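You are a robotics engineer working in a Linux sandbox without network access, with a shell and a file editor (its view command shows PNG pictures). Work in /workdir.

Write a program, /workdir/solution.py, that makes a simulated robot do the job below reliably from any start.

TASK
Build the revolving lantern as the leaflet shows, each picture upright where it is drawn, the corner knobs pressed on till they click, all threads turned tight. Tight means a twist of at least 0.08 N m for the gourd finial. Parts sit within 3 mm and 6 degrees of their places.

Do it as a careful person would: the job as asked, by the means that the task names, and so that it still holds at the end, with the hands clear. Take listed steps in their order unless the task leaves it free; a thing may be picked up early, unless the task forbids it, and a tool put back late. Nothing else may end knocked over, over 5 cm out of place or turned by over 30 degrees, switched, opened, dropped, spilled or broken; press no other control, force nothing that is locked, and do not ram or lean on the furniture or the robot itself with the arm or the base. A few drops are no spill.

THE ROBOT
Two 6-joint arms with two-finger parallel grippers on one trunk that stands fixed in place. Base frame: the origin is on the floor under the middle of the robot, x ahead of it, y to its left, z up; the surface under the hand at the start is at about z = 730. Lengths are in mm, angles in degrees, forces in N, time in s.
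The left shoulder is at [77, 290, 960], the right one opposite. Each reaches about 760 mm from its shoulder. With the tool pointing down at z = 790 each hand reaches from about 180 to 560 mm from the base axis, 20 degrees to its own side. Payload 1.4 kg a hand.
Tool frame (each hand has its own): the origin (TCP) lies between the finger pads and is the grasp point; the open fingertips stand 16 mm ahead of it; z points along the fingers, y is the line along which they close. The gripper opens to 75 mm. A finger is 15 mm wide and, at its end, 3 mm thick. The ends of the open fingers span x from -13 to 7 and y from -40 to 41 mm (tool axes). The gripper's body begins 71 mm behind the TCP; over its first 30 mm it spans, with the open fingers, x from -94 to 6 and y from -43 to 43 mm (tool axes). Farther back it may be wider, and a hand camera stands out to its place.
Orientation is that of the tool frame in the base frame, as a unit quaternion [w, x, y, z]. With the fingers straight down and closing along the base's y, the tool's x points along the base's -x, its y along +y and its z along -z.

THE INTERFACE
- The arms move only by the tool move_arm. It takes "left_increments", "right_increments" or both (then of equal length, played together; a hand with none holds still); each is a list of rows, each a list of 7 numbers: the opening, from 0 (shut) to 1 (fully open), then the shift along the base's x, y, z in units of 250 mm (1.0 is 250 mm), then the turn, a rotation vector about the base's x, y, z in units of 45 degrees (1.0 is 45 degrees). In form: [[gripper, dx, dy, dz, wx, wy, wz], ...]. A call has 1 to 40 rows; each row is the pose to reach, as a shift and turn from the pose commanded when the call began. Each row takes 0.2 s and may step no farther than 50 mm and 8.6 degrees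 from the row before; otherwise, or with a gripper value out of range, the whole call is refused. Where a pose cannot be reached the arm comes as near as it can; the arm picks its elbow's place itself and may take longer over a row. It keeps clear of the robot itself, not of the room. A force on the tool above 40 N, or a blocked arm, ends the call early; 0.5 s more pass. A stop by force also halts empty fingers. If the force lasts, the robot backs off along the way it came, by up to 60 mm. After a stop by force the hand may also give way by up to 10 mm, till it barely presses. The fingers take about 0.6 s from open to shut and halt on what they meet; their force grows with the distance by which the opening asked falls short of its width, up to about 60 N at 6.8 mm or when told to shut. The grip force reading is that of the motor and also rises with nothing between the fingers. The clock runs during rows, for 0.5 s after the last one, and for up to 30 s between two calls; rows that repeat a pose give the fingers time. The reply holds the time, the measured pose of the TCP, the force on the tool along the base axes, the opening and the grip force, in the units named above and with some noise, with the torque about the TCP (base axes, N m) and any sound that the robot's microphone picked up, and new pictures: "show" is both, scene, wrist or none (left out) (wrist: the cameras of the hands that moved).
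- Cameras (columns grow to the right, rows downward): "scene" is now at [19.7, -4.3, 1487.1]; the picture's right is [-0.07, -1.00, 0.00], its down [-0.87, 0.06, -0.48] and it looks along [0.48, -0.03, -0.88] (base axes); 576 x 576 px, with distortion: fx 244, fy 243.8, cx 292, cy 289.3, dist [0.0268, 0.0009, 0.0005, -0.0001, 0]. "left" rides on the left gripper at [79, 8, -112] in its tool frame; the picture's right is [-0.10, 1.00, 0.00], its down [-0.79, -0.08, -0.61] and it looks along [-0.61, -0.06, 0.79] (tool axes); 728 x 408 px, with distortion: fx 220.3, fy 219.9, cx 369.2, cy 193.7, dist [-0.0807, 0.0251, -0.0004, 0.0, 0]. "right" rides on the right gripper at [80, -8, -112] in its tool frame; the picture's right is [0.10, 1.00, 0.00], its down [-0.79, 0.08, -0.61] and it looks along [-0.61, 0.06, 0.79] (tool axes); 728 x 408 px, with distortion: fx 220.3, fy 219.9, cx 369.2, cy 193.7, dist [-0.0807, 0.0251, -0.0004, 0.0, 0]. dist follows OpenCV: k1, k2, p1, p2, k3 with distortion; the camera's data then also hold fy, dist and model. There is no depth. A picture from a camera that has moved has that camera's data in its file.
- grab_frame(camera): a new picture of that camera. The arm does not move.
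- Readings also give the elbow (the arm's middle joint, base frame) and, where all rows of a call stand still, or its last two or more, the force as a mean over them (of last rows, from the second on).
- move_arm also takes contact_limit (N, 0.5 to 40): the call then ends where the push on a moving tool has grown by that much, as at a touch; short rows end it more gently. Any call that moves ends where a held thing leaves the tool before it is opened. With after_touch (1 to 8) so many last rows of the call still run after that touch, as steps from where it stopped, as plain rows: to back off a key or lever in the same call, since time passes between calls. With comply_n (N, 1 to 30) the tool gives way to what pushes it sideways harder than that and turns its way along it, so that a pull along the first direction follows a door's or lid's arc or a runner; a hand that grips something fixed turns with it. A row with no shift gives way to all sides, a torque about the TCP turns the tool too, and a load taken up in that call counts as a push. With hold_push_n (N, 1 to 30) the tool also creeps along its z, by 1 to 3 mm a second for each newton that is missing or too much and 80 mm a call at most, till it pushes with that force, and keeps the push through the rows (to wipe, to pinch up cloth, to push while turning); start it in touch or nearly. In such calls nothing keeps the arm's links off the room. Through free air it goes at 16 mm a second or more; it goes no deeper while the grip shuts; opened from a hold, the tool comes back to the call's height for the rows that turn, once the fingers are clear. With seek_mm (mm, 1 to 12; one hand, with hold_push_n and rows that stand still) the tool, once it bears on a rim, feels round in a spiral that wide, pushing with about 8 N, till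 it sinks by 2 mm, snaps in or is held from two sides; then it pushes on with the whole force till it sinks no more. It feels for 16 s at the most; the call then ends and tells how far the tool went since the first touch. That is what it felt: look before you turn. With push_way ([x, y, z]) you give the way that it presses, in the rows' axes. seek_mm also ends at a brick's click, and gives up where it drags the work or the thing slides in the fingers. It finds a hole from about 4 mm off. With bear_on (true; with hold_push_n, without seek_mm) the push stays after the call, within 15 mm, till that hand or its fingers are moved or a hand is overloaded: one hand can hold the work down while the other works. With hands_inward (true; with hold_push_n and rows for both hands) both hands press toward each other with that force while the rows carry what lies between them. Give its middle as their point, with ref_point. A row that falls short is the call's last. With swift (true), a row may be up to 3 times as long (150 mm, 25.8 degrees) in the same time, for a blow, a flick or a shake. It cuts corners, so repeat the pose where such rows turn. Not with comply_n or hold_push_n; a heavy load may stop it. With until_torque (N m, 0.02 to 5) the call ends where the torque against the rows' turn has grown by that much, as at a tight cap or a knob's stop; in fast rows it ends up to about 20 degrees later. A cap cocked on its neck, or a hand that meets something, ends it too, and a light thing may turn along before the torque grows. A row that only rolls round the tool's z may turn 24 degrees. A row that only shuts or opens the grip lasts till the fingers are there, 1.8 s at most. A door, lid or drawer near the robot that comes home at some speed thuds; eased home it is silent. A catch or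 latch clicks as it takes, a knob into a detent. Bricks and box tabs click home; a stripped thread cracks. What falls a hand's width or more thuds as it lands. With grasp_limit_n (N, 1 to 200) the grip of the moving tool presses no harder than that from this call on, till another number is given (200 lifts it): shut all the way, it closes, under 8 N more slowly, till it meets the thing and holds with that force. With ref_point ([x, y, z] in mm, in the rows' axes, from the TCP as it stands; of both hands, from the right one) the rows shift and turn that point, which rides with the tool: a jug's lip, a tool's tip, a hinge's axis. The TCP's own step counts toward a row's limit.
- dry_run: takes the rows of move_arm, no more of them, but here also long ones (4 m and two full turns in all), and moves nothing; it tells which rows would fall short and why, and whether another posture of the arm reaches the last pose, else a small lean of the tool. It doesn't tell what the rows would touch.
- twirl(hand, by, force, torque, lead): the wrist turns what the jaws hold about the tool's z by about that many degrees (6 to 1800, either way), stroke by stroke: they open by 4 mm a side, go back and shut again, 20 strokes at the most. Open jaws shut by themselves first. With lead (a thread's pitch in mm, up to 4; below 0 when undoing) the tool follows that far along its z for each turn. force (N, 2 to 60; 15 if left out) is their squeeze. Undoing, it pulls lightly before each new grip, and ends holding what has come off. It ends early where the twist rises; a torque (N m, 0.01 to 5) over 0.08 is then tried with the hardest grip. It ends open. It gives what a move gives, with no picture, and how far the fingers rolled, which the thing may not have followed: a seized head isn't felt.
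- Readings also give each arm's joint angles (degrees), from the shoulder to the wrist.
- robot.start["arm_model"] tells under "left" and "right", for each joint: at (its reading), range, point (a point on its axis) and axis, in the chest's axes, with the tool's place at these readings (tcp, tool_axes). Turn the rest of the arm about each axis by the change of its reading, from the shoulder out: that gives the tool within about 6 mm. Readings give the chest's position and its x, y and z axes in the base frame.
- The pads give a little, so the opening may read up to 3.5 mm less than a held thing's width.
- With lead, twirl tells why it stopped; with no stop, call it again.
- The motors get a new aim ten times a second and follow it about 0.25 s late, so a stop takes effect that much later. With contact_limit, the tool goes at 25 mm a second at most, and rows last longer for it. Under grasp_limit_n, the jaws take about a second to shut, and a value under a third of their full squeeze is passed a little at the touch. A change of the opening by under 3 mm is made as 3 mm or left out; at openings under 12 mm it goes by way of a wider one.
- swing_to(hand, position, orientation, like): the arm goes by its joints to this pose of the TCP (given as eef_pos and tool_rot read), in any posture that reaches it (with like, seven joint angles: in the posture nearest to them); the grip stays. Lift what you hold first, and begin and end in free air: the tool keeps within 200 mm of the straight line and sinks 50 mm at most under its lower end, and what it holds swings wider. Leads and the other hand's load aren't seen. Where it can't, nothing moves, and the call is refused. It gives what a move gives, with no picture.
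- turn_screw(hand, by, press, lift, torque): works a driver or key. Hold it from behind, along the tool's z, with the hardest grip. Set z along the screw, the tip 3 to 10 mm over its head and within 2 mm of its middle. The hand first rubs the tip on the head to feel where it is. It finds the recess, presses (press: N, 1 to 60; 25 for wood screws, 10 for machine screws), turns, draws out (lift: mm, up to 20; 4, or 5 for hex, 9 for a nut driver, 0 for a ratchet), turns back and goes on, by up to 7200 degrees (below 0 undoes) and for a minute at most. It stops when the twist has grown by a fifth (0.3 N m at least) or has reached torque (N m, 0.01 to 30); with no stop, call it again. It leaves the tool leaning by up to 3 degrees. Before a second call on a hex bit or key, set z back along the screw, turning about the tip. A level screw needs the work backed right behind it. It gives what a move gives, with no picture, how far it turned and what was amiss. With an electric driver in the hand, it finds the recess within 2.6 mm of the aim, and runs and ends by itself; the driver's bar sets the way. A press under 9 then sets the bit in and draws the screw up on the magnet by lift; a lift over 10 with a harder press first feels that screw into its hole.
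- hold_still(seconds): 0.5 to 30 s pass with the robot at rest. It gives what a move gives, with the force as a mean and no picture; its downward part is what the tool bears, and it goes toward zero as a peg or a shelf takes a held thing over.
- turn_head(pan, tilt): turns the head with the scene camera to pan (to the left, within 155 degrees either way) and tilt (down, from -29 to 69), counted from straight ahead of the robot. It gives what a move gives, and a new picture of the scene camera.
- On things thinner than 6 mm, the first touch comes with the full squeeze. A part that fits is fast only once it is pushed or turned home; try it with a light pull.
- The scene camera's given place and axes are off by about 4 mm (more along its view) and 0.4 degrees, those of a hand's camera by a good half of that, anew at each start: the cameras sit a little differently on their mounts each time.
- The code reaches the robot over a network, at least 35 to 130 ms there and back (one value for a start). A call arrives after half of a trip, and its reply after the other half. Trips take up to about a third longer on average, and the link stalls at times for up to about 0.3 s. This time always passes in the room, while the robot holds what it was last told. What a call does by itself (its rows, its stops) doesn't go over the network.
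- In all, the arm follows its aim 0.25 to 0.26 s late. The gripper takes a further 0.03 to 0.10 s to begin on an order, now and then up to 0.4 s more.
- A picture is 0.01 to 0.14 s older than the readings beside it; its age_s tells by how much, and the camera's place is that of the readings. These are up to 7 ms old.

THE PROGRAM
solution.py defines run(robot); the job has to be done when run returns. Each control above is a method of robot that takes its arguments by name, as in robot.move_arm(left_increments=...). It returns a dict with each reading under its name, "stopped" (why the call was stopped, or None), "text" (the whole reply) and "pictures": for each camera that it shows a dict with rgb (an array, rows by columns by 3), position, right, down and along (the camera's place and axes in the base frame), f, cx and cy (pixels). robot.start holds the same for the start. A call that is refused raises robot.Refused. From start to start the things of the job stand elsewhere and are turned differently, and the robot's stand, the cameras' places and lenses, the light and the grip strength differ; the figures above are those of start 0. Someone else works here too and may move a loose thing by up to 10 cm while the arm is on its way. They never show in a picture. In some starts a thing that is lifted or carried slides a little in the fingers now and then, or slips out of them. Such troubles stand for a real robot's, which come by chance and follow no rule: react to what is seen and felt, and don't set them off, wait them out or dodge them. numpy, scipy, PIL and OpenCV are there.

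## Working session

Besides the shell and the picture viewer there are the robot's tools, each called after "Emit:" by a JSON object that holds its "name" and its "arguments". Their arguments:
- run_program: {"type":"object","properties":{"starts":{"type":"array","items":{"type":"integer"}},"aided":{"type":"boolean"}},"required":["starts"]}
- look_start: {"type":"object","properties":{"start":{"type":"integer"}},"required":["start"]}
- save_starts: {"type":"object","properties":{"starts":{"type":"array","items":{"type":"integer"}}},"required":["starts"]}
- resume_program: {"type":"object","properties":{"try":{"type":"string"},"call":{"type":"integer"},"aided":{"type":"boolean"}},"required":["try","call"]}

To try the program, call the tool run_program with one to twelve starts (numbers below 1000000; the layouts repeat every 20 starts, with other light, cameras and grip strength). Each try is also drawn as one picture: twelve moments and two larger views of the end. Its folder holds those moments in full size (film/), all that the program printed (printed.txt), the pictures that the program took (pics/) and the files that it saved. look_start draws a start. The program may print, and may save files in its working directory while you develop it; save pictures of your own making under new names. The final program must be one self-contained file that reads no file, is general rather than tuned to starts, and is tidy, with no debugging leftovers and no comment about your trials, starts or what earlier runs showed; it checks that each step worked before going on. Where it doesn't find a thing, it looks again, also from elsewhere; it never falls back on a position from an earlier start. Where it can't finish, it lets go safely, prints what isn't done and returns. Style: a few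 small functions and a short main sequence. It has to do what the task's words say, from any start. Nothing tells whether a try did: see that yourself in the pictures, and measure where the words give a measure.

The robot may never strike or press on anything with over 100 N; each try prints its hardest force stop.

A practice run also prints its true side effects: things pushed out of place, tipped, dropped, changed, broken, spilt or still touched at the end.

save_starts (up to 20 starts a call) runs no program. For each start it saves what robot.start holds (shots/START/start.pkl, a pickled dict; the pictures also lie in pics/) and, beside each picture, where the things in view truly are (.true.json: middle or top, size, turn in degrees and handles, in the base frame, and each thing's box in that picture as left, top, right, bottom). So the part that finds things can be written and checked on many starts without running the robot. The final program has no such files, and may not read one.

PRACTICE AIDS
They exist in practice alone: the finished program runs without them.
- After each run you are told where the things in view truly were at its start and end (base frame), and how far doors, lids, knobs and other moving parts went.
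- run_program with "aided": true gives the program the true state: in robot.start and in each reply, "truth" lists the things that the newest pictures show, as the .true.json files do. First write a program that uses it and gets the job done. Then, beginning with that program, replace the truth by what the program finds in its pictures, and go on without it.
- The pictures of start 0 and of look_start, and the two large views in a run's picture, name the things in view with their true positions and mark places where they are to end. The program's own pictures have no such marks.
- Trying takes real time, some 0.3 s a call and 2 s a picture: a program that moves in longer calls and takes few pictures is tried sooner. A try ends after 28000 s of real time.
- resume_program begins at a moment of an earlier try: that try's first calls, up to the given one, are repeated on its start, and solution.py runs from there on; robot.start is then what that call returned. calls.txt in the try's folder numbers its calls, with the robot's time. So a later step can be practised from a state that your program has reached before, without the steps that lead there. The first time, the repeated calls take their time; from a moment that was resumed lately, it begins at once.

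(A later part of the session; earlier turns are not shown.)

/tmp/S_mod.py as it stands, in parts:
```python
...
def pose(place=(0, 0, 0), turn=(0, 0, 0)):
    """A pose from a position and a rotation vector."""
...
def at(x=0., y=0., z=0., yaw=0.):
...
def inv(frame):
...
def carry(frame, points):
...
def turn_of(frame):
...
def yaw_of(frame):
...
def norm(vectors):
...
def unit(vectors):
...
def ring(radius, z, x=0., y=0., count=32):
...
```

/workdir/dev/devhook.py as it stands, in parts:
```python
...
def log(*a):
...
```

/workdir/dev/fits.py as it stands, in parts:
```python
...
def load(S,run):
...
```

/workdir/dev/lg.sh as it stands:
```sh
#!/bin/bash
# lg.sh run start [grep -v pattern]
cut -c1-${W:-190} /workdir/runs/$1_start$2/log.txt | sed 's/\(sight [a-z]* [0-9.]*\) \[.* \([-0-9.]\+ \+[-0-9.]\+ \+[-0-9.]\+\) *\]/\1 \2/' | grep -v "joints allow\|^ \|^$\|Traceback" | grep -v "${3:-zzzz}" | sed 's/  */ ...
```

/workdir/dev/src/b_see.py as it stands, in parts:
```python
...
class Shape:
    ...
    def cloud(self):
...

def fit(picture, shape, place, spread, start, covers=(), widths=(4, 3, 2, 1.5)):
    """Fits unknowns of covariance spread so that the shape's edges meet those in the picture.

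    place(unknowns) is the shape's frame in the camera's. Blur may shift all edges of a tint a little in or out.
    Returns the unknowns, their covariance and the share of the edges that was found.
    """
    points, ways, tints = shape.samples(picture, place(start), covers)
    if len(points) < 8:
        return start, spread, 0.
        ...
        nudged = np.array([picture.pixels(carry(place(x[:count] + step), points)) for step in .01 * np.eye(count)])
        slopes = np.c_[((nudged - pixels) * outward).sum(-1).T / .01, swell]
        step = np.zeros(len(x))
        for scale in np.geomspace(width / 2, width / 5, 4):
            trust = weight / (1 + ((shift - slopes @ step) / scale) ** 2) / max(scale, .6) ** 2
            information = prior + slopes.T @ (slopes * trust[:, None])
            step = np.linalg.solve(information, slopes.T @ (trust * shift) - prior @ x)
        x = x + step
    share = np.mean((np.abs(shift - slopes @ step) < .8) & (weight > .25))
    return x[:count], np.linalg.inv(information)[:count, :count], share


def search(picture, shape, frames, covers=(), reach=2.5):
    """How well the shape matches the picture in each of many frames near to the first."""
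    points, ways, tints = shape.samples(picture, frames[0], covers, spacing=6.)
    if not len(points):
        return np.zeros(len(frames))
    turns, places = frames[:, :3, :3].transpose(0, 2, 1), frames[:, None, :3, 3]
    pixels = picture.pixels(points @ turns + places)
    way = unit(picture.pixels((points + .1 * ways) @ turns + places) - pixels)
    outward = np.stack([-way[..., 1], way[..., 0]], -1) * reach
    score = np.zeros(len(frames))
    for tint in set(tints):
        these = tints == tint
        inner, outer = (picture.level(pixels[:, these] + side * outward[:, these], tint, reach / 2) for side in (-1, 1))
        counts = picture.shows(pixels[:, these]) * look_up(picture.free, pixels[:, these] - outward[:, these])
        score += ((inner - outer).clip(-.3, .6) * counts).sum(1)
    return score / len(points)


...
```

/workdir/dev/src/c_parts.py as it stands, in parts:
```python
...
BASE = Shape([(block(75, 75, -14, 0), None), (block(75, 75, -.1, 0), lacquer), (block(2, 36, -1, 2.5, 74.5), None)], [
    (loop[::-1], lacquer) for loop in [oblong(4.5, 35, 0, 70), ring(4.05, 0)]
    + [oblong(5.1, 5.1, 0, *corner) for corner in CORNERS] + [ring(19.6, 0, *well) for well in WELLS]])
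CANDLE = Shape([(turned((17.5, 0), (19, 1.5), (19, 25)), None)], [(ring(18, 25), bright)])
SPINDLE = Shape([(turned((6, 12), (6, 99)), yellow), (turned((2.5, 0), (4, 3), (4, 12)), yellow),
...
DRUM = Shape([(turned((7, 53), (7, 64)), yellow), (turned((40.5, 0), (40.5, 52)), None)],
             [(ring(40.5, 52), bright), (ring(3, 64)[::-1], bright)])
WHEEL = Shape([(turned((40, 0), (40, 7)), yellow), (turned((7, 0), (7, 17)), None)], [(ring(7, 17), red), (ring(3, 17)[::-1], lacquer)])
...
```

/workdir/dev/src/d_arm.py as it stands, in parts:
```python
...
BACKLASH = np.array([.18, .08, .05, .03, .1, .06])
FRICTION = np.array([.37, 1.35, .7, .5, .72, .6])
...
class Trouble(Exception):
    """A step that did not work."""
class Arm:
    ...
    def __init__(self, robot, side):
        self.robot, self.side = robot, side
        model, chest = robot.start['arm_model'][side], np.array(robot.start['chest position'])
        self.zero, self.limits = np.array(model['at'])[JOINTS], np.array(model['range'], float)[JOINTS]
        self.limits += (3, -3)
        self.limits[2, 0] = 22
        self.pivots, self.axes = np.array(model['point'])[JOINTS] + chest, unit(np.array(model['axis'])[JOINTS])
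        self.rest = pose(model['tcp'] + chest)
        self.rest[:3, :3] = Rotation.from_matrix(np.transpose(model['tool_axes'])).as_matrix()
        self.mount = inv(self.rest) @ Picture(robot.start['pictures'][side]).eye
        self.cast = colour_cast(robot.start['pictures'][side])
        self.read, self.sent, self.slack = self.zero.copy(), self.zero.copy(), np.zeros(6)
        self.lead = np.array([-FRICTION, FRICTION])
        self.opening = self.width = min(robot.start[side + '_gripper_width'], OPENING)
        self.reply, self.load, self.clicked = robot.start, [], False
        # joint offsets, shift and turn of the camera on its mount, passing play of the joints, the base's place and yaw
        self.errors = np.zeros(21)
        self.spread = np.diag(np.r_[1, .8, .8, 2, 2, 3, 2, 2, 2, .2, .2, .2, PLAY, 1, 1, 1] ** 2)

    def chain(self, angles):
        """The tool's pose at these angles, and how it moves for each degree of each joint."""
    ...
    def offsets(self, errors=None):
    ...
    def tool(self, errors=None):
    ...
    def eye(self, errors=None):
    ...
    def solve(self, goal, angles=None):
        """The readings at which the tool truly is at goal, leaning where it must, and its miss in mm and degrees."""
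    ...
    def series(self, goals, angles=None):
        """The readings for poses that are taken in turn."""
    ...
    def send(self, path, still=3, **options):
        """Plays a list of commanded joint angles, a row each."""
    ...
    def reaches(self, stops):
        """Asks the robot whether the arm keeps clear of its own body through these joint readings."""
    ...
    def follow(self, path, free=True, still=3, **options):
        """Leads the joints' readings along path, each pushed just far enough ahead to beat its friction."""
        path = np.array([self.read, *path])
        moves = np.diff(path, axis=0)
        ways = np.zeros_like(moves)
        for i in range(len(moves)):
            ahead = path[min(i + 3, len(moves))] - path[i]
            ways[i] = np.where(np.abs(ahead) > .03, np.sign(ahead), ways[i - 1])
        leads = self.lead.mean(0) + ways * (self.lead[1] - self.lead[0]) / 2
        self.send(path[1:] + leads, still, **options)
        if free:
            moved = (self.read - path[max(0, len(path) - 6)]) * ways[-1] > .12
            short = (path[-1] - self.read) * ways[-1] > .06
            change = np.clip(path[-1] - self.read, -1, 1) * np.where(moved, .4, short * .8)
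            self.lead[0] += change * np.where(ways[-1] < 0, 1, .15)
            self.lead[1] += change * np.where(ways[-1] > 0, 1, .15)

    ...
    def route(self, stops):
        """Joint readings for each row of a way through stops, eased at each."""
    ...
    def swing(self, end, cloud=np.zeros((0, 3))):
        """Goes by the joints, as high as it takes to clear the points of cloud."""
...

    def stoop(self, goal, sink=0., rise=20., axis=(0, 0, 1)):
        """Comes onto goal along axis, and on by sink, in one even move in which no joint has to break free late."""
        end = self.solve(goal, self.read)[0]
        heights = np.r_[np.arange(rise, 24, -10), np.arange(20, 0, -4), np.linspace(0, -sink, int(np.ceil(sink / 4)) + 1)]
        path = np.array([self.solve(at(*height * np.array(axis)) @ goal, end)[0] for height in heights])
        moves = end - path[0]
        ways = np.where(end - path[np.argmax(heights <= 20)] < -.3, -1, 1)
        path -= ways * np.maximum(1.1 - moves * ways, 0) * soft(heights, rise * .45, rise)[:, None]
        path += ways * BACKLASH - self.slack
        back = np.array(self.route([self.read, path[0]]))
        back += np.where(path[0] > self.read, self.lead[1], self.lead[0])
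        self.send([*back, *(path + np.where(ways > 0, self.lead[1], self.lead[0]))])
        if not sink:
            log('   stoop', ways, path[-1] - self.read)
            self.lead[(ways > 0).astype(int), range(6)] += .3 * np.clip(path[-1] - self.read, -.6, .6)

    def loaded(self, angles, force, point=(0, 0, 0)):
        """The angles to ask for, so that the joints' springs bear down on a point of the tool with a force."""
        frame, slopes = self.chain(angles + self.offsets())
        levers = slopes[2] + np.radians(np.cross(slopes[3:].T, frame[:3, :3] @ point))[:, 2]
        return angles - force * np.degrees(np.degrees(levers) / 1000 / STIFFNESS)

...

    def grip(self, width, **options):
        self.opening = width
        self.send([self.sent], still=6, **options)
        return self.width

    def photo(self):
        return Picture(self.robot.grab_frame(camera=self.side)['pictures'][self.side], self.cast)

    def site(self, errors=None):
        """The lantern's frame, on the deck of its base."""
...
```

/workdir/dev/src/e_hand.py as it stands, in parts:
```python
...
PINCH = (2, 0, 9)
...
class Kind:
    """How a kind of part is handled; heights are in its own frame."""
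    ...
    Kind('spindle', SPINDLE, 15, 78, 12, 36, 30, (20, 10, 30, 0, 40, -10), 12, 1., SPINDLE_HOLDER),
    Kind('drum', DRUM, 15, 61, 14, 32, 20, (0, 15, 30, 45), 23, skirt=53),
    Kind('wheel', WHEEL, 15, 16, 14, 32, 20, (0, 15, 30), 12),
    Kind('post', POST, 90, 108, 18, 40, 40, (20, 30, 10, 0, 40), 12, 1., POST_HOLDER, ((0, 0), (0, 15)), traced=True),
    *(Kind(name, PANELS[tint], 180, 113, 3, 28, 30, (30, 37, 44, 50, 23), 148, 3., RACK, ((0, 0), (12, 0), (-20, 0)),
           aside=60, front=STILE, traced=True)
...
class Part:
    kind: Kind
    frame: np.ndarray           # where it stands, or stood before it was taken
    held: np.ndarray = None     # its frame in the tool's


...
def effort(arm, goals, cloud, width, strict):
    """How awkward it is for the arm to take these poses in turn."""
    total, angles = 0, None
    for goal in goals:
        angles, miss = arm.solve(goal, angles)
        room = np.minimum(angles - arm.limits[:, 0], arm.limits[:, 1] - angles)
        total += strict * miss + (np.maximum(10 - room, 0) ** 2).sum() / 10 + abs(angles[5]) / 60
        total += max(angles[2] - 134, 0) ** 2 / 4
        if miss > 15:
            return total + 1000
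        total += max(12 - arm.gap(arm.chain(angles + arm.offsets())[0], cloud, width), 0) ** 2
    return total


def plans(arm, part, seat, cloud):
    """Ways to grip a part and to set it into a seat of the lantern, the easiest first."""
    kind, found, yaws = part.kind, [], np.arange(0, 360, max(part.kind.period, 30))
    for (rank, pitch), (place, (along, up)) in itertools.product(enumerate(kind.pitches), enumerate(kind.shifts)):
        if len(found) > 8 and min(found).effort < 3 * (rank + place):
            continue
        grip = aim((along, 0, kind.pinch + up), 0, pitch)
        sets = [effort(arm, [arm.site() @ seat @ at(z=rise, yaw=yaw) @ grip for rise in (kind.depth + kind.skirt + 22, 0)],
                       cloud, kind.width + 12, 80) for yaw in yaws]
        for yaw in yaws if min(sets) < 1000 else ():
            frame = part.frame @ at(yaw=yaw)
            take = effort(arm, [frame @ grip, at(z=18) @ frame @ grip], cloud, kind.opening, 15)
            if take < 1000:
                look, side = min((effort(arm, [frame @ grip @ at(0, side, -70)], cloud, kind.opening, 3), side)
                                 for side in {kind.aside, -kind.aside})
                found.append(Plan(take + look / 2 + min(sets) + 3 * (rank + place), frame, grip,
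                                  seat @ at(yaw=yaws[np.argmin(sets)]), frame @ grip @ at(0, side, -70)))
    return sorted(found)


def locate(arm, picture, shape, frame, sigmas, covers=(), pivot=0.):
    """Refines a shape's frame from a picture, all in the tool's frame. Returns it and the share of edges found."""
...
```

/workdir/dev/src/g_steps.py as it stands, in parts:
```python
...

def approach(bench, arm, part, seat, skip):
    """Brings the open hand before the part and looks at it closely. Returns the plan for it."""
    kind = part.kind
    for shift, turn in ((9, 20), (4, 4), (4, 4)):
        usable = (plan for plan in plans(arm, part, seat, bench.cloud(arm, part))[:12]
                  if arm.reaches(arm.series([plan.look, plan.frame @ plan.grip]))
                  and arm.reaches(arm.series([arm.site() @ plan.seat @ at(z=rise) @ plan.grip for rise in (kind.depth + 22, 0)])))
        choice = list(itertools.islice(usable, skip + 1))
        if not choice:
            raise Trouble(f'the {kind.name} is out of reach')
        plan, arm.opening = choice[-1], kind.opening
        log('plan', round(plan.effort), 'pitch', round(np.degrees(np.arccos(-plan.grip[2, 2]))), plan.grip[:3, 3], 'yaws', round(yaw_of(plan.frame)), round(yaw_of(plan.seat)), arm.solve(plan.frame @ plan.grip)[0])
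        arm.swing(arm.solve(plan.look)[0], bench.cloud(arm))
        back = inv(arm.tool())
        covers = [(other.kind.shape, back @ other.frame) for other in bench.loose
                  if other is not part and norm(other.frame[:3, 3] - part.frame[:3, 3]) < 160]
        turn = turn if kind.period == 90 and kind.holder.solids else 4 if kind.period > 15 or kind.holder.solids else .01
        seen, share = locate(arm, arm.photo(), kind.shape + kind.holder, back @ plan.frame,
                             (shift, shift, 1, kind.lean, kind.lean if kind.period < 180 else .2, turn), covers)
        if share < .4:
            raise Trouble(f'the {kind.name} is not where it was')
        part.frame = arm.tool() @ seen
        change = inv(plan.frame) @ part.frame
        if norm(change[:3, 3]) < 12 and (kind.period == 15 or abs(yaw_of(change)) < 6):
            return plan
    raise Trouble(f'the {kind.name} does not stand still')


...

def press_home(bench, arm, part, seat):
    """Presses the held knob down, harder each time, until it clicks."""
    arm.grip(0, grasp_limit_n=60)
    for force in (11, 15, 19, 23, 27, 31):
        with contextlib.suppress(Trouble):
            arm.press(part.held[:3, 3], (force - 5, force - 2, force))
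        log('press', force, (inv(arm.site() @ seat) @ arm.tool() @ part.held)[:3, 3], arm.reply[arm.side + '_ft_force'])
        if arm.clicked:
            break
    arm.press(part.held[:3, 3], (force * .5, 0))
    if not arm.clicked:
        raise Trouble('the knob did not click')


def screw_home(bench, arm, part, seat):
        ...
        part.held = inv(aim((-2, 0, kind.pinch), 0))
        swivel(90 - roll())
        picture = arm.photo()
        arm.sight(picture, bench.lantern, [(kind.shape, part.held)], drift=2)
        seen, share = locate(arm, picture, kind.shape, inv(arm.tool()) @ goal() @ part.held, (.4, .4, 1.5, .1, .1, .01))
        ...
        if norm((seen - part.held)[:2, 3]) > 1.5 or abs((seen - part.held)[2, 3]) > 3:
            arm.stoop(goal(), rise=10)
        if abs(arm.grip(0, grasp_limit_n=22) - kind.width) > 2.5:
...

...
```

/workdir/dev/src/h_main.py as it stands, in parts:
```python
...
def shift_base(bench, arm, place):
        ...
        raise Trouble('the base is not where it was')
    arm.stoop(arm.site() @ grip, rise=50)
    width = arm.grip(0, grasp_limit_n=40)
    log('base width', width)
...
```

View /tmp/a.png

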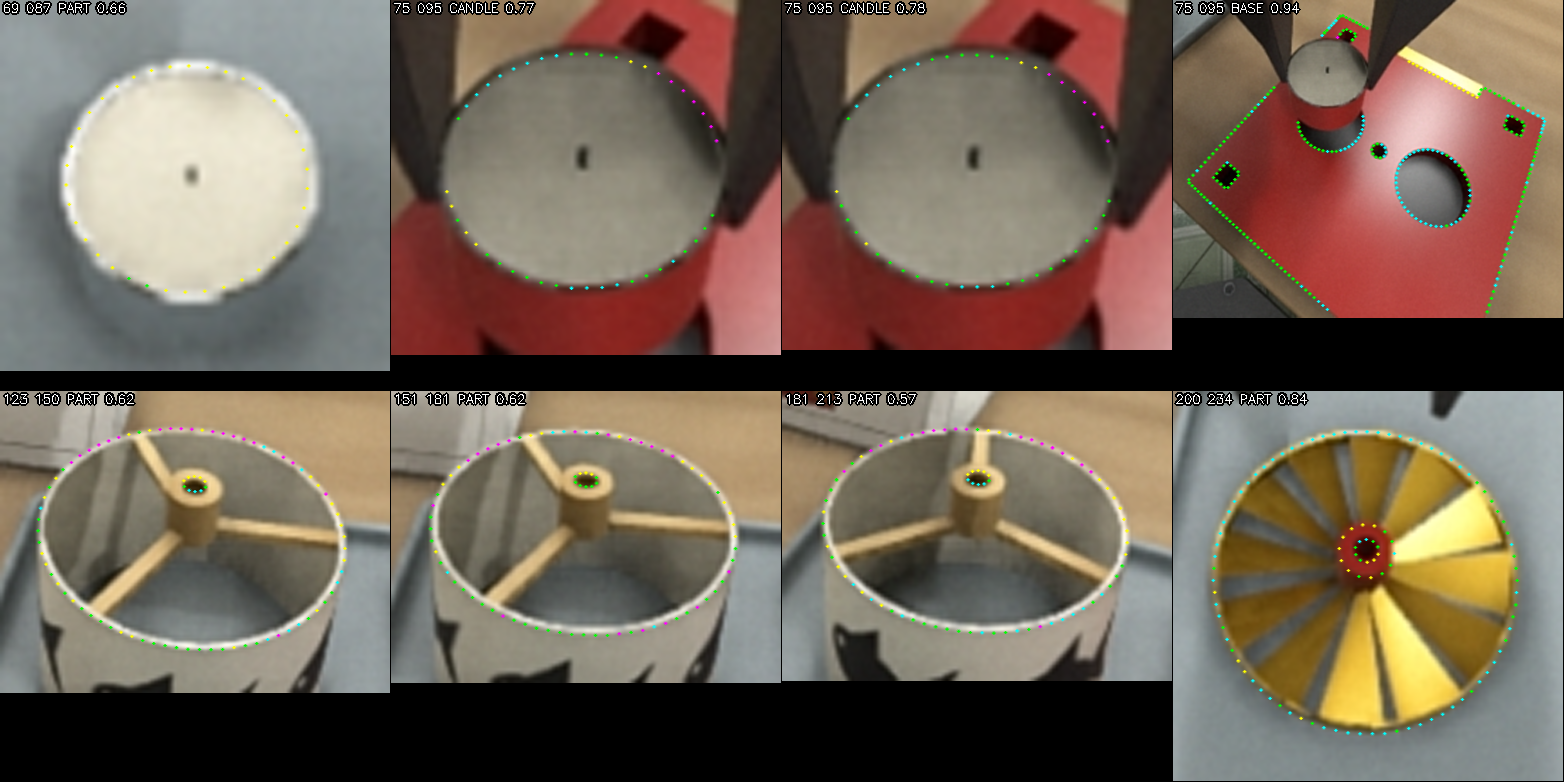

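```bash
cd /workdir/dev; for s in 3 9 11 13; do ./lg.sh 030 $s "swing" | grep -B4 "gripped drum" | grep -v locate; done; python3 - <<'E'
import pickle
for s in (5,9):
  T=pickle.load(open(f'/workdir/runs/030_start{s}/truth.pkl','rb'));last=None
  for c,t,tr in T:
    for x in tr:
        if 'drum' in x['name'] and c<200 and (x['centre'],x['yaw'],x['tilt'])!=last: last=x['centre'],x['yaw'],x['tilt'];print(s,c,last)
E
ls ../runs/030_start5/film; grep -h "gripped" ../runs/030_start*/log.txt | awk '{print $3}' | sort | uniq -c;  grep -h -B1 "gripped" ../runs/030_start{5,13}/log.txt | sed 's/  */ /g' | grep -v "^--" | paste - - | cut -c1-170
```

```text
[130|245] plan 23 pitch 15 [-0.4 0. 70.21] yaws 2 0 [ 0.29 54.93 62.03 45.57 89.91 -2.03]
[133|252] stoop [ 1 1 -1 -1 1 1] [0.01 0.16 0.12 0.11 0.13 0.01]
[133|252] at grip [-2.62 0.75 -1.75] [-0.04 -0.49 0.04]
[134|256] gripped drum 0.0 16.2 [-7.14 0.22 -1.18]
--
[158|296] plan 23 pitch 15 [-0.4 0. 70.21] yaws 2 0 [ 0.64 53.38 64.47 44.53 89.61 -2.51]
[161|304] stoop [ 1 1 -1 -1 1 1] [ 0.01 0.15 0.18 -0.25 0.18 0.19]
[161|304] at grip [-1.47 0.54 -2.15] [-0.11 -0.18 -0.11]
[162|308] gripped drum 12.3 18.9 [-5.37 -0.19 -1.44]
[137|273] plan 23 pitch 15 [-0.4 0. 70.21] yaws 4 0 [ -4.51 57.78 56.84 51.48 88.7 -11.05]
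[140|282] stoop [ 1 1 -1 -1 1 1] [0.1 0.59 0.22 0.04 0.19 0.08]
[140|282] at grip [-4.81 -1.15 -5.49] [ 0.06 -0.95 -0.01]
[141|285] gripped drum 0.0 0.2 [-4.79 -1.06 -5.28]
--
[169|330] plan 23 pitch 15 [-0.4 0. 70.21] yaws 4 0 [ -6.12 50.64 70.42 45.14 88.25 -12.86]
[172|338] stoop [ 1 1 -1 -1 1 1] [ 0.02 0.47 -0.16 -0.17 0.15 0.02]
[172|338] at grip [-1.01 -0.32 -3.34] [ 0.09 -0.22 -0.01]
[173|341] gripped drum 13.3 19.7 [-2.97 0.49 -2.9 ]
[122|245] plan 23 pitch 15 [-0.4 0. 70.21] yaws 5 0 [-2.34 44.31 81.62 39.42 90.46 -9.36]
[125|254] stoop [ 1 1 1 -1 1 1] [-0.27 0.12 -0.17 0.16 -0.26 -0.2 ]
[125|254] at grip [-0.18 1.55 -0.13] [ 0.2 -0.07 -0.06]
[126|257] gripped drum 0.0 0.0 [0.9 2.07 1.07]
[157|334] plan 26 pitch 30 [-2.77 0. 69.79] yaws 2 0 [11.07 58.62 58.27 33.28 94.4 9.68]
[160|344] stoop [ 1 1 -1 -1 1 1] [-0.26 -0.1 0.71 -0.57 -0.12 -0.11]
[160|344] at grip [-1.43 5.55 -1.85] [ 0. -0.09 -0.31]
[161|347] gripped drum 13.4 16.3 [-3.56 5.15 -1.37]
5 3 ([620.0, -321.0, 768.0], -90.0, 0)
5 130 ([618.0, -322.0, 768.0], -89.0, 0)
5 158 ([615.0, -330.0, 768.0], -103.0, 0)
5 185 ([611.0, -331.0, 784.0], -101.0, 1)
5 187 ([398.0, -51.0, 922.0], -119.0, 1)
5 190 ([398.0, -50.0, 846.0], -119.0, 0)
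5 196 ([398.0, -51.0, 820.0], -119.0, 0)
9 3 ([564.0, -338.0, 768.0], -88.0, 0)
9 146 ([537.0, -354.0, 768.0], -85.0, 0)
9 175 ([531.0, -353.0, 782.0], -85.0, 1)
9 177 ([343.0, -73.0, 922.0], -90.0, 1)
9 180 ([348.0, -74.0, 848.0], -90.0, 1)
9 186 ([347.0, -73.0, 820.0], -90.0, 0)
00_0s.png
01_39s.png
02_71s.png
03_113s.png
04_152s.png
05_224s.png
06_264s.png
07_343s.png
08_486s.png
09_637s.png
10_710s.png
11_755s.png
     16 candle
      9 drum
     12 post
      8 spindle
      2 star
      4 wheel
[70|140] at grip [ 0.15 0.46 -1.04] [ 0.05 -0.13 0.08]	[71|144] gripped candle 37.0 10.8 [1.25 0.67 0.95]
[88|177] at grip [-0.93 0.61 -0.46] [-0.22 -0.12 -0.17]	[89|180] gripped candle 36.6 11.6 [-0.32 1.14 1.79]
[106|212] at grip [2.49 3.3 0.86] [-0.27 0.57 -0.35]	[107|215] gripped spindle 10.9 26.1 [2.46 2.89 1.05]
[124|249] at grip [-1.55 3.47 0.2 ] [ 0.09 -0.09 -0.29]	[125|253] gripped drum 0.0 39.4 [-9.8 3.02 -0.12]
[152|303] at grip [-0.31 -0.86 -1.6 ] [-0.09 -0.22 -0.07]	[153|306] gripped drum 0.0 36.2 [-7.72 -0.46 -1.21]
[182|357] at grip [-1.64 -1.18 -1.97] [ 0.11 -0.38 -0.2 ]	[183|360] gripped drum 12.5 17.3 [-6.15 -2.84 -1.19]
[201|396] at grip [-1.87 3.48 -1.65] [-0.04 -0.4 -0.22]	[202|399] gripped wheel 13.5 19.1 [-0.73 3.01 0.4 ]
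[223|445] at grip [ 0.8 -0.87 -1.63] [ 0.13 -0.1 0.25]	[224|448] gripped post 17.5 38.3 [ 1.47 0.83 -0.81]
[245|490] at grip [-1.12 -3.71 -0.95] [-0.05 -0.63 -0.29]	[246|493] gripped post 17.5 37.9 [-0.99 -2.49 -0.56]
[267|536] at grip [-0.21 -2.6 -1.91] [-0.3 -0.32 -0.1 ]	[268|538] gripped post 17.5 39.8 [-0.82 -2.66 -1.8 ]
[289|576] at grip [-3.26 -4.74 -1.91] [ 0.06 -0.63 0.36]	[290|579] gripped post 17.5 35.0 [-3.65 -4.57 -1.84]
[321|645] at grip [ 0.91 -0.08 0.47] [ 0.15 -0.02 -0.14]	[322|648] gripped star panel 2.6 31.4 [ 1.79 -0.57 2.11]
[106|234] at grip [-0.6 0.29 -0.98] [-0.11 -0.2 0.03]	[107|237] gripped candle 36.7 13.4 [-0.25 0.12 -0.53]
[124|271] at grip [0.5 1.24 0.89] [ 0. 0.01 -0.04]	[125|274] gripped candle 36.7 13.6 [1.7 1.26 2.53]
[142|306] at grip [ 2.36 -0.73 0.73] [0.17 0.42 0.15]	[143|310] gripped spindle 10.9 27.0 [ 3.27 -0.63 1.76]
[160|344] at grip [-1.43 5.55 -1.85] [ 0. -0.09 -0.31]	[161|347] gripped drum 13.4 16.3 [-3.56 5.15 -1.37]
[179|383] at grip [-2.57 1.72 -1.81] [ 0.1 -0.47 0. ]	[180|386] gripped wheel 12.8 17.8 [-4.65 1.32 -1.35]
[201|432] at grip [ 1.51 -0.69 -1.05] [ 0.23 0.36 -0.25]	[202|434] gripped post 17.3 33.2 [ 1.19 -0.27 -0.18]
[219|473] at grip [-0.07 -0.03 -0.52] [-0.1 0.13 -0.01]	[220|476] gripped post 17.5 33.7 [ 0.45 -0.19 0.89]
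[237|516] at grip [ 1.8 -0.01 0.48] [ 0.08 0.52 -0.05]	[238|519] gripped post 17.5 33.3 [ 1.86 -0.15 0.64]
[255|557] at grip [-1.37 0.73 -1.37] [-0.27 -0.28 -0.03]	[256|560] gripped post 17.3 33.0 [-4.95 0.79 -0.6 ]
[273|600] at grip [1.34 1.25 0.62] [-0.1 0.04 0.34]	[274|603] gripped star panel 2.6 27.3 [1.66 0.46 0.91]
```

```bash
cd /workdir/runs; for s in 1 3 4 5 7 9 11 13; do awk '/=====/{n=$3} /sight/{if(n!=""){c[n]=c[n]" "$4}} END{for(k in c) print k, c[k]}' 030_start$s/log.txt; done | sort -k1,1 -s | cut -c1-200; grep -c unseen 030_start*/log.txt; cd ../dev;  ./lg.sh 030 4 "swing" | awk -F'[[|]' '$2>=102 && $2<=136' | grep -v "no view" | cut -c1-130; python3 tr.py 030 4 spindle 102 140
```

```text
candle  0.99 0.99 0.98 0.92 0.89 0.91
candle  0.86 0.87 0.86 0.89 0.88 0.97
candle  0.95 0.93 0.97 0.93 0.91 0.92
candle  0.94 0.94 0.95 0.92 0.9 0.96
candle  0.98 0.93 0.92 0.97 0.96 0.96 0.89 0.83 0.93
candle  0.93 0.94 0.98 0.92 0.9 0.92
candle  0.92 0.93 0.96 0.96 0.94 0.94
candle  0.94 0.92 0.98 0.97 0.94 0.92
drum  0.86 0.7 0.91 0.93
drum  0.87 0.9 1.0 0.77 0.92
drum  0.9 0.81 0.89 0.94
drum  0.05 0.07 0.11 0.05 0.07 0.12 0.1 0.04 0.12 0.04 0.13 0.14
drum  0.91 0.76 0.95
post  0.8 0.97 0.98 1.0 0.87 0.91 0.92 0.86 0.89 0.91 0.83 0.34 0.89
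post  0.88 0.84 0.97 0.71 0.91 0.9 0.96 0.9 0.83 0.81 0.9 0.87 0.87 0.89 0.88 0.89 0.87
post  0.96 1.0 1.0 0.96 0.91 0.9 0.9 0.89 0.89 0.87 0.89 0.91 0.9
post  0.9 0.82 0.97 1.0 0.94 0.9 0.94 0.77 0.82 0.78 0.85 0.83 0.84
spindle  0.85 0.79 0.8 0.82 0.77 0.8 0.72 0.78 0.77
spindle  0.79 0.72 0.87
spindle  0.84 0.76 0.74 0.75 0.75 0.8 0.71 0.79 0.72
spindle  0.79 0.73 0.89
spindle  0.85 0.79 0.66 0.79 0.74 0.76 0.71 0.73 0.76
spindle  0.78 0.74 0.89
spindle  0.87 0.85 0.91
spindle  0.79 0.76 0.83
star  0.88 0.71 0.83 0.87 0.58 0.77 0.87 0.54 0.89
star  0.91 0.91 0.92 0.93 0.73 0.89 0.62 0.87 0.69
wheel  0.93 0.97 0.94
wheel  0.95 0.96 0.94
wheel  0.92 0.95 0.94
wheel  0.9 0.92 0.95
030_start1/log.txt:0
030_start11/log.txt:0
030_start13/log.txt:0
030_start3/log.txt:0
030_start4/log.txt:0
030_start5/log.txt:0
030_start7/log.txt:0
030_start9/log.txt:0
[102|203] sight right 0.92 346.24 -84.4 0.76
[102|203] locate 1.0 [-1.39 -0.37 3.18 0.18 -0.91 -0.03]
[102|203] inspect candle 1.0 [-1.39 -0.37 3.18] [ 0.18 -0.91 -0.03]
[102|203] ===== spindle
[104|203] plan 1 pitch 20 [-1.2 0. 87.14] yaws -31 30 [-43.84 17.46 121.47 18.92 85.21 -9.14]
[106|210] locate 0.72 [-11.19 -9.86 -0.35 -1.16 -0.44 4.14]
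[108|210] plan 1 pitch 20 [-1.2 0. 87.14] yaws -57 30 [-43.92 15.23 124.9 17.19 94.86 14.88]
[110|213] locate 0.73 [ 0.55 -0.42 -0.09 -0.11 0.12 -1.14]
[111|217] stoop [-1 1 1 -1 1 -1] [-0.1 -0.04 -0.27 0.12 -0.29 0.06]
[111|217] at grip [ 1.71 -0.76 0.71] [ 0.29 0.12 -0.29]
[112|221] gripped spindle 10.7 26.5 [ 1.96 -1.39 1.88]
[114|223] locate 0.88 [ 0.27 0.09 0.09 -0.09 -0.23 0. ]
[114|223] locate 0.95 [ 0.53 0.11 0.46 -0.08 -0.85 -0. ]
[116|230] locate 0.81 [ 0.33 -0.12 0.2 -0.08 -0.22 0. ]
[116|230] locate 0.84 [ 0.55 -0.1 0.08 -0.09 -0.19 0. ]
[116|230] sight right 0.84 347. -83.89 0.51
[117|234] stoop [ 1 1 1 -1 1 1] [-0.1 -0.16 0.18 -0.12 -0.03 0.04]
[118|234] locate 0.75 [ 0.04 -0.04 -0.17 0.02 -0.11 0. ]
[118|234] locate 0.75 [ 0.39 0.02 -0.52 0.01 -0.27 0. ]
[118|234] sight right 0.76 346.89 -83.28 0.39
[118|234] hover [-0.45 0.82 -0.22]
[119|238] height [ 4.49 -0.01 7.66] [-0.2 -0.83 -0.38] [-0.4, -1.2, 10.2]
[120|238] locate 0.76 [-0.2 0.13 -0.01 -0. 0.18 -0. ]
[120|238] locate 0.8 [-0.33 0.01 0.42 0.02 3.08 -0. ]
[120|238] sight right 0.74 346.77 -83.14 0.19
[120|238] STUCK
[120|238] height [4.78 0.38 8.08] [-0.13 -0.76 -0.21] [-0.4, -1.2, 10.2]
[122|244] stoop [ 1 1 1 -1 1 1] [ 0.19 -0.07 0.01 0.11 0.01 0.14]
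[123|244] locate 0.76 [-0.16 -0.03 0.05 -0.01 0.22 0. ]
[123|244] locate 0.83 [-0.01 -0.16 0.45 -0.04 4.16 0. ]
[123|244] sight right 0.75 346.43 -82.53 0.35
[123|244] hover [ 0.35 0.28 -0.3 ]
[124|249] height [7.33 0.32 6.96] [-0.01 -1.31 -0.12] [0.7, 0.8, 8.7]
[125|249] locate 0.65 [-0.16 0.17 0.05 -0.02 0.1 -0. ]
[125|249] locate 0.84 [-1.87 -0.04 1.05 0.03 6.35 -0. ]
[125|249] sight right 0.75 346.45 -82.68 0.13
[125|249] STUCK
[125|249] height [-2.28 1.02 8.87] [0.06 4.9 0.17] [0.7, 0.8, 8.7]
[127|255] stoop [ 1 1 1 -1 1 1] [ 0.06 -0.24 0. -0.17 -0.05 -0.2 ]
[128|255] locate 0.71 [-0.28 -0.13 -0.24 -0.04 0.22 0. ]
[128|255] locate 0.73 [-0.19 -0.15 -2.67 -0.08 0.47 0. ]
[128|255] sight right 0.8 346.57 -83.03 -0.05
[128|255] hover [-1.64 -1.66 -2.53]
[129|259] height [9.77 0.71 8.1 ] [ 0.05 -1.9 -0.15] [-0.8, -0.9, 8.8]
[130|259] locate 0.76 [-0.27 0.22 -0.22 0.06 0.13 -0. ]
[130|259] locate 0.89 [-1.16 0.02 -0.66 0.04 5.03 -0. ]
[130|259] sight right 0.71 346.39 -82.97 -0.16
[130|259] STUCK
[130|259] height [9.28 0.68 7.66] [ 0.12 -1.72 -0.11] [-0.8, -0.9, 8.8]
[132|266] stoop [ 1 1 1 -1 1 1] [-0.23 -0.22 0.3 -0.06 0.05 0.06]
[133|266] locate 0.72 [-0.28 0.05 -0.09 -0.03 0.19 -0. ]
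[133|266] locate 0.93 [-1.06 -0.19 -0.24 -0.04 6.17 0. ]
[133|266] sight right 0.79 346.59 -83.5 -0.2
[133|266] hover [ 0.11 1.23 -0.32]
[134|270] height [ 7.45 -0.05 5.85] [-0.03 -1.63 -0.42] [-1.3, -1.0, 8.8]
[135|270] locate 0.82 [-0.16 0.24 0.21 0.01 0.15 -0. ]
[135|270] locate 0.91 [-1.85 -0.02 1.74 -0.06 5.6 0. ]
[135|270] sight right 0.72 346.34 -83.23 -0.15
[135|270] STUCK
[135|270] height [ 8.37 -0.93 6.95] [-0.14 -1.69 -0.51] [-1.3, -1.0, 8.8]
[136|273] TROUBLE the spindle does not go into its seat
116 [359.0, -87.0] 90.0 [-3.  0.] z28 yaw-1 tilt1
118 [359.0, -87.0] 90.0 [-1.  0.] z8 yaw-1 tilt1
120 [359.0, -87.0] 90.0 [1. 2.] z-1 yaw-2 tilt3
123 [359.0, -87.0] 90.0 [-1. -2.] z8 yaw-2 tilt4
125 [359.0, -87.0] 90.0 [2. 3.] z-1 yaw-2 tilt8
128 [359.0, -87.0] 90.0 [-2.  0.] z6 yaw-2 tilt4
130 [359.0, -87.0] 90.0 [4. 4.] z-1 yaw-2 tilt9
133 [359.0, -87.0] 90.0 [-2.  1.] z8 yaw-2 tilt11
135 [359.0, -87.0] 90.0 [4. 2.] z-1 yaw-2 tilt10
```

```bash
cd /workdir/dev; cp -r src src_old2; python3 - <<'E'
import re
def sub(f,a,b,n=1):
    s=open(f).read(); assert s.count(a)>=1,(f,a); open(f,'w').write(s.replace(a,b) if n==0 else s.replace(a,b,n))
f='src/b_see.py'
sub(f,'''def fit(picture, shape, place''','''def rarity(outward):
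    """Weights under which edges of a rare direction, such as a rod's ends, are not outvoted by the others."""
    weights = ((outward @ outward.T) ** 8).sum(1) ** -.6
    return weights / weights.sum()


def fit(picture, shape, place''')
sub(f,'''    share = np.mean((np.abs(shift - slopes @ step) < .8) & (weight > .25))''','''    share = rarity(outward) @ ((np.abs(shift - slopes @ step) < .8) & (weight > .25))''')
sub(f,'''    score = np.zeros(len(frames))
    for tint in set(tints):''','''    score, weights = np.zeros(len(frames)), rarity(outward[0] / reach)
    for tint in set(tints):''')
sub(f,'''        score += ((inner - outer).clip(-.3, .6) * counts).sum(1)
    return score / len(points)''','''        score += ((inner - outer).clip(-.3, .6) * counts) @ weights[these]
    return score''')
f='src/c_parts.py'
sub(f,'[(ring(18, 25), bright)]','[(ring(18.5, 25), bright)]')
f='src/d_arm.py'
sub(f,'''        self.lead = np.array([-FRICTION, FRICTION])
''','''        self.lead, self.ways = np.array([-FRICTION, FRICTION]), np.ones(6)
''')
sub(f,'''        self.send(path[1:] + leads, still, **options)
        if free:''','''        slack = functools.reduce(lambda slack, move: np.clip(slack + move, -BACKLASH, BACKLASH), moves, self.slack)
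        self.send(path[1:] + leads, still, **options)
        self.slack = slack
        if free:''')
s=open(f).read()
a=s.index('    def stoop(');b=s.index('    def loaded(')
s=s[:a]+'''    def stoop(self, goal, point, axis=(0, 0, 1), rise=28.):
        """Brings a point of the tool straight along axis until the tool is at goal.

        On the way the tool turns a little about that point, so that every joint is under way and none sticks.
        """
        end = self.solve(goal, self.read)[0]
        slopes = self.chain(end + self.offsets())[1]
        turns = np.array(list(itertools.product(np.arange(-2, 2.1, .5), repeat=3)))
        twists = np.c_[np.radians(np.cross(goal[:3, :3] @ point, turns)) - rise * np.array(axis), turns]
        moves = np.linalg.solve(slopes.T @ slopes + .002 * np.eye(6), slopes.T @ twists.T).T
        merits = np.abs(moves).min(1).clip(max=1.1) - .06 * norm(turns) + .3 * (moves * self.ways > 0).all(1)
        move = moves[merits.argmax()]
        self.ways = np.sign(move)
        path = end + self.ways * BACKLASH - self.slack - np.linspace(1, 0, int(rise / 4) + 1)[:, None] * move
        back = np.array(self.route([self.read, path[0]])) + np.where(path[0] > self.read, self.lead[1], self.lead[0])
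        self.send([*back, *(path + np.where(move > 0, self.lead[1], self.lead[0]))])
        self.slack = self.ways * BACKLASH
        log('   stoop', move, path[-1] - self.read)

'''+s[b:]
a=s.index('    def grip(');b=s.index('    def photo(')
s=s[:a]+'''    def grip(self, width, **options):
        """Moves the fingers, with the arm's joints eased so that they stay where they are."""
        self.opening = width
        self.send([self.read + self.lead.mean(0)], still=6, **options)
        return self.width

'''+s[b:]
open(f,'w').write(s)
f='src/e_hand.py'
sub(f,"Kind('drum', DRUM, 15, 61, 14, 32, 20, (0, 15, 30, 45), 23, skirt=53)","Kind('drum', DRUM, 15, 61, 14, 32, 20, (0, 15, 30, 45), 23, shifts=((-1.5, 0),), skirt=53)")
sub(f,"Kind('wheel', WHEEL, 15, 16, 14, 32, 20, (0, 15, 30), 12)","Kind('wheel', WHEEL, 15, 16, 14, 32, 20, (0, 15, 30), 12, shifts=((-1, 0),))")
sub(f,"(30, 37, 44, 50, 23), 148,","(37, 44, 30, 50, 23), 126,")
sub(f,"    held: np.ndarray = None     # its frame in the tool's\n","    taken: np.ndarray = None    # its frame in the tool's as it was gripped\n    held: np.ndarray = None     # the same now, while it is in the hand\n")
sub(f,"        total += max(angles[2] - 134, 0) ** 2 / 4\n","        total += max(angles[2] - 134, 0) ** 2 / 4 + max(55 - angles[2], 0) ** 2 / 30\n")
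sub(f,"kind.depth + kind.skirt + 22, 0)","kind.depth + kind.skirt + 30, 0)")
f='src/g_steps.py'
s=open(f).read()
a=s.index('def approach(');b=s.index('def press_home(')
s=s[:a]+'''def spot(bench, arm, part, shape, shift, turn):
    """Looks at a part that stands before the open hand, and notes where it is."""
    kind, back = part.kind, inv(arm.tool())
    covers = [(other.kind.shape, back @ other.frame) for other in bench.loose
              if other is not part and norm(other.frame[:3, 3] - part.frame[:3, 3]) < 160]
    sigmas = *shift, 1, kind.lean, kind.lean if kind.period < 180 else .2, turn if kind.period > 15 or kind.holder.solids else .01
    seen, share = locate(arm, arm.photo(), shape, back @ part.frame, sigmas, covers)
    if share < .4:
        raise Trouble(f'the {kind.name} is not where it was')
    part.frame = arm.tool() @ seen


def approach(bench, arm, part, seat, skip):
    """Brings the open hand before the part and looks at it closely. Returns the plan for it."""
    kind = part.kind
    for shift, turn in ((9, 20 if kind.period == 90 and kind.holder.solids else 4), (4, 4), (4, 4)):
        usable = (plan for plan in plans(arm, part, seat, bench.cloud(arm, part))[:12]
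                  if arm.reaches(arm.series([plan.look, plan.frame @ plan.grip]))
                  and arm.reaches(arm.series([arm.site() @ plan.seat @ at(z=rise) @ plan.grip for rise in (kind.depth + 30, 0)])))
        choice = list(itertools.islice(usable, skip + 1))
        if not choice:
            raise Trouble(f'the {kind.name} is out of reach')
        plan, arm.opening = choice[-1], kind.opening
        log('plan', round(plan.effort), 'pitch', round(np.degrees(np.arccos(-plan.grip[2, 2]))), plan.grip[:3, 3], 'yaws', round(yaw_of(plan.frame)), round(yaw_of(plan.seat)), arm.solve(plan.frame @ plan.grip)[0])
        arm.swing(arm.solve(plan.look)[0], bench.cloud(arm))
        part.frame = plan.frame
        spot(bench, arm, part, kind.shape + kind.holder, (shift, shift), turn)
        change = inv(plan.frame) @ part.frame
        if norm(change[:3, 3]) < 12 and (kind.period == 15 or abs(yaw_of(change)) < 6):
            return plan
    raise Trouble(f'the {kind.name} does not stand still')


def holds(arm, kind):
    return max(kind.width - 2.9, 1.2) < arm.width < kind.width + 1.5


def regard(bench, arm, part, lantern=True):
    """Looks at the part in the hand, which may have slid, and at the lantern."""
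    kind, picture, covers = part.kind, arm.photo(), [(bench.lantern, inv(arm.tool()) @ arm.site())]
    if not holds(arm, kind):
        raise Trouble(f'the {kind.name} is not in the hand as it should be')
    (firm, share), (slid, better) = (locate(arm, picture, kind.front or kind.shape, part.taken, sigmas, covers, kind.pinch)
                                     for sigmas in ((1, .6, 1, .3, 1, .3), (1.5, .6, 5, .3, 5, .3)))
    if max(share, better) > .4:
        part.held = slid if better > share + .1 else firm
    arm.load = [(kind.shape, part.held)]
    if lantern and not arm.sight(picture, bench.lantern, arm.load, drift=.7):
        raise Trouble('the lantern is not where it was')


def take(bench, arm, part, grip):
    """Looks at the part once more from just above, grips it and lifts it off its place."""
    kind, nudge = part.kind, np.zeros(3)
    above = np.clip(kind.shape.cloud[:, 2].max() - kind.pinch + 10, 14, 36)
    for back in (above, 0, 0, 0):
        goal = part.frame @ grip @ at(z=-back)
        arm.stoop(at(*nudge) @ goal, PINCH, -goal[:3, 2])
        lag = carry(goal, PINCH) - carry(arm.tool(), PINCH)
        nudge += lag.clip(-5, 5) * .8
        log('at grip', back, lag)
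        if back:
            spot(bench, arm, part, kind.front or kind.shape + kind.holder, (.5 if kind.front else 2, 2), 1)
        elif norm(lag) < 2.2:
            break
    width = arm.grip(0, grasp_limit_n=kind.squeeze)
    log('gripped', kind.name, width, arm.reply[arm.side + '_gripper_force'], (inv(goal) @ arm.tool())[:3, 3])
    arm.clicked = False
    if not holds(arm, kind):
        raise Trouble(f'the fingers missed the {kind.name}')
    held = inv(arm.tool()) @ part.frame
    if kind.period > 15:
        held = at(*PINCH) @ pose(turn=turn_of(inv(held @ grip)) * (1, 0, 1)) @ at(*-np.array(PINCH)) @ held
    part.held = part.taken = at(y=-carry(held, carry(grip, PINCH))[1]) @ held
    arm.move(at(z=25) @ goal, 6)
    regard(bench, arm, part, lantern=False)


def insert(bench, arm, part, seat):
    """Sets the held part into its seat, as far as it goes without force.

    It is lowered only a little past the rim at first. If it rests there, it is looked at, lifted and aimed afresh.
    """
    kind, nudge, bias, rests = part.kind, np.zeros(3), np.zeros(3), 0
    tip = (0, 0, kind.skirt)

    def goal(shift):
        return at(*shift + nudge - bias) @ arm.site() @ seat @ inv(part.held)

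    def place():
        return carry(arm.tool() @ part.held, tip) + bias - carry(arm.site() @ seat, tip)

    def lower(shift, afresh):
        if afresh:
            arm.stoop(goal(shift), carry(part.held, tip))
        else:
            arm.move(goal(shift), 6, free=False)
        log('lower', shift, 'lag', place() - shift, turn_of(arm.tool() @ part.held @ inv(arm.site() @ seat)), arm.reply[arm.side + '_ft_force'])
        return place() - shift

    up = np.array([0, 0, 1.])
    over = up * (kind.depth + kind.skirt + 30)
    if kind.peek:
        arm.swing(arm.solve(goal(over + unit(arm.pivots[0] * (0, 1, 0)) * kind.peek))[0], bench.cloud(arm))
        regard(bench, arm, part)
    arm.swing(arm.solve(goal(over))[0], bench.cloud(arm))
    regard(bench, arm, part, not kind.peek)
    if kind.skirt:
        arm.move(goal(up * (kind.depth + 30)), 8)
    for _ in range(3):
        lag = lower(up * (kind.depth + 5), True)
        nudge -= lag.clip(-5, 5) * .8
        regard(bench, arm, part, not kind.peek)
        log('hover', place())
        if norm(lag) < 2.5 and norm(place()[:2]) < 3.5:
            break
    for turn in range(14):
        aside = carry(at(yaw=137.5 * turn), (.8 * np.sqrt(max(turn - 1, 0)), 0, 0))
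        for stage, height in enumerate(np.unique(np.maximum(kind.depth - np.array([6, 13, 999]), kind.proud - 3))[::-1]):
            lag = lower(aside + up * height, stage == 0)
            if lag[2] > 3.2:
                break
        if place()[2] < kind.proud + np.clip((kind.depth - kind.proud) / 2, 4, 8):
            return
        regard(bench, arm, part, not kind.peek)
        log('STUCK', place())
        if place()[2] < kind.depth - 5:
            arm.move(goal(up * (kind.depth + 5)), 6)
        else:
            sight = carry(arm.tool() @ part.held, tip) - arm.eye()[:3, 3]
            rests += 1
            bias += sight / sight[2] * np.clip(kind.depth - place()[2], -3, 3) / min(rests, 2)
            nudge[:2] -= lag[:2].clip(-3, 3) * .5
    raise Trouble(f'the {kind.name} does not go into its seat')


def withdraw(arm, opening, rise=60.):
    """Opens the fingers and draws them off upward."""
    arm.load = []
    arm.grip(max(opening, arm.opening))
    arm.move(at(z=rise) @ arm.tool(), 8)


def let_go(arm, part):
    arm.follow([arm.read], free=False)
    withdraw(arm, part.kind.width + 12, 30)
    part.held = None


def put_back(bench, arm, part):
    """Returns the held part to the place it came from."""
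    goal = part.frame @ inv(part.held)
    arm.swing(arm.solve(at(z=30) @ goal)[0], bench.cloud(arm))
    arm.stoop(at(z=-2) @ goal, part.held[:3, 3])
    let_go(arm, part)


'''+s[b:]
s=s.replace("            arm.stoop(goal(), rise=10)","            arm.stoop(goal(), PINCH, rise=16)")
open(f,'w').write(s)
f='src/h_main.py'
sub(f,"    arm.stoop(arm.site() @ grip, rise=50)\n","    arm.stoop(arm.site() @ grip @ at(z=-16), PINCH)\n    if not arm.sight(arm.photo(), BASE, drift=1):\n        raise Trouble('the base is not where it was')\n    arm.stoop(arm.site() @ grip, PINCH)\n")
E
cat src/h_main.py | sed -n 88,135p
```

```text
         ('roof', at(z=126)), *(('knob', at(x, y, 134)) for y in (60, -60) for x in (-60, 60)), ('finial', at(z=148))]
FASTEN = {'knob': press_home, 'finial': screw_home}


def install(bench, steps):
    """Does the first of the steps; after a hitch it looks afresh where things are."""
    (name, seat), part = steps[0], None
    log('=====', name)
    for attempt in range(5):
        try:
            if part is None or part.held is None:
                part = min((part for part in bench.loose if part.kind.name == name), key=lambda part: part.frame[0, 3])
                arm, kind = bench.nearest(part.frame[:3, 3]), part.kind
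                if bench.busy is not arm or attempt:
                    bench.watch(arm)
                plan = approach(bench, arm, part, seat, attempt // 2)
                take(bench, arm, part, plan.grip)
            insert(bench, arm, part, plan.seat)
            if name in FASTEN:
                FASTEN[name](bench, arm, part, plan.seat)
            let_go(arm, part)
            inspect(bench, arm, part, plan.seat)
            bench.loose.remove(part)
            bench.lantern += kind.shape.moved(plan.seat, kind.traced)
            return
        except Trouble as trouble:
            log('TROUBLE', trouble)
        if part.held is not None and holds(arm, kind):
            arm.move(at(z=40) @ arm.tool(), 8)
            bench.find_lantern()
            bench.watch(arm)
        else:
            part.held = None
            withdraw(arm, kind.opening)
            bench.find_lantern()
            bench.survey([name for name, _ in steps])
    raise Trouble(f'the {name} cannot be fitted')


def run(robot):
    bench, steps = Bench(robot), list(STEPS)
    set_base(bench)
    bench.survey([name for name, _ in steps])
    while steps:
        install(bench, steps)
        steps.pop(0)
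    bench.park()
```

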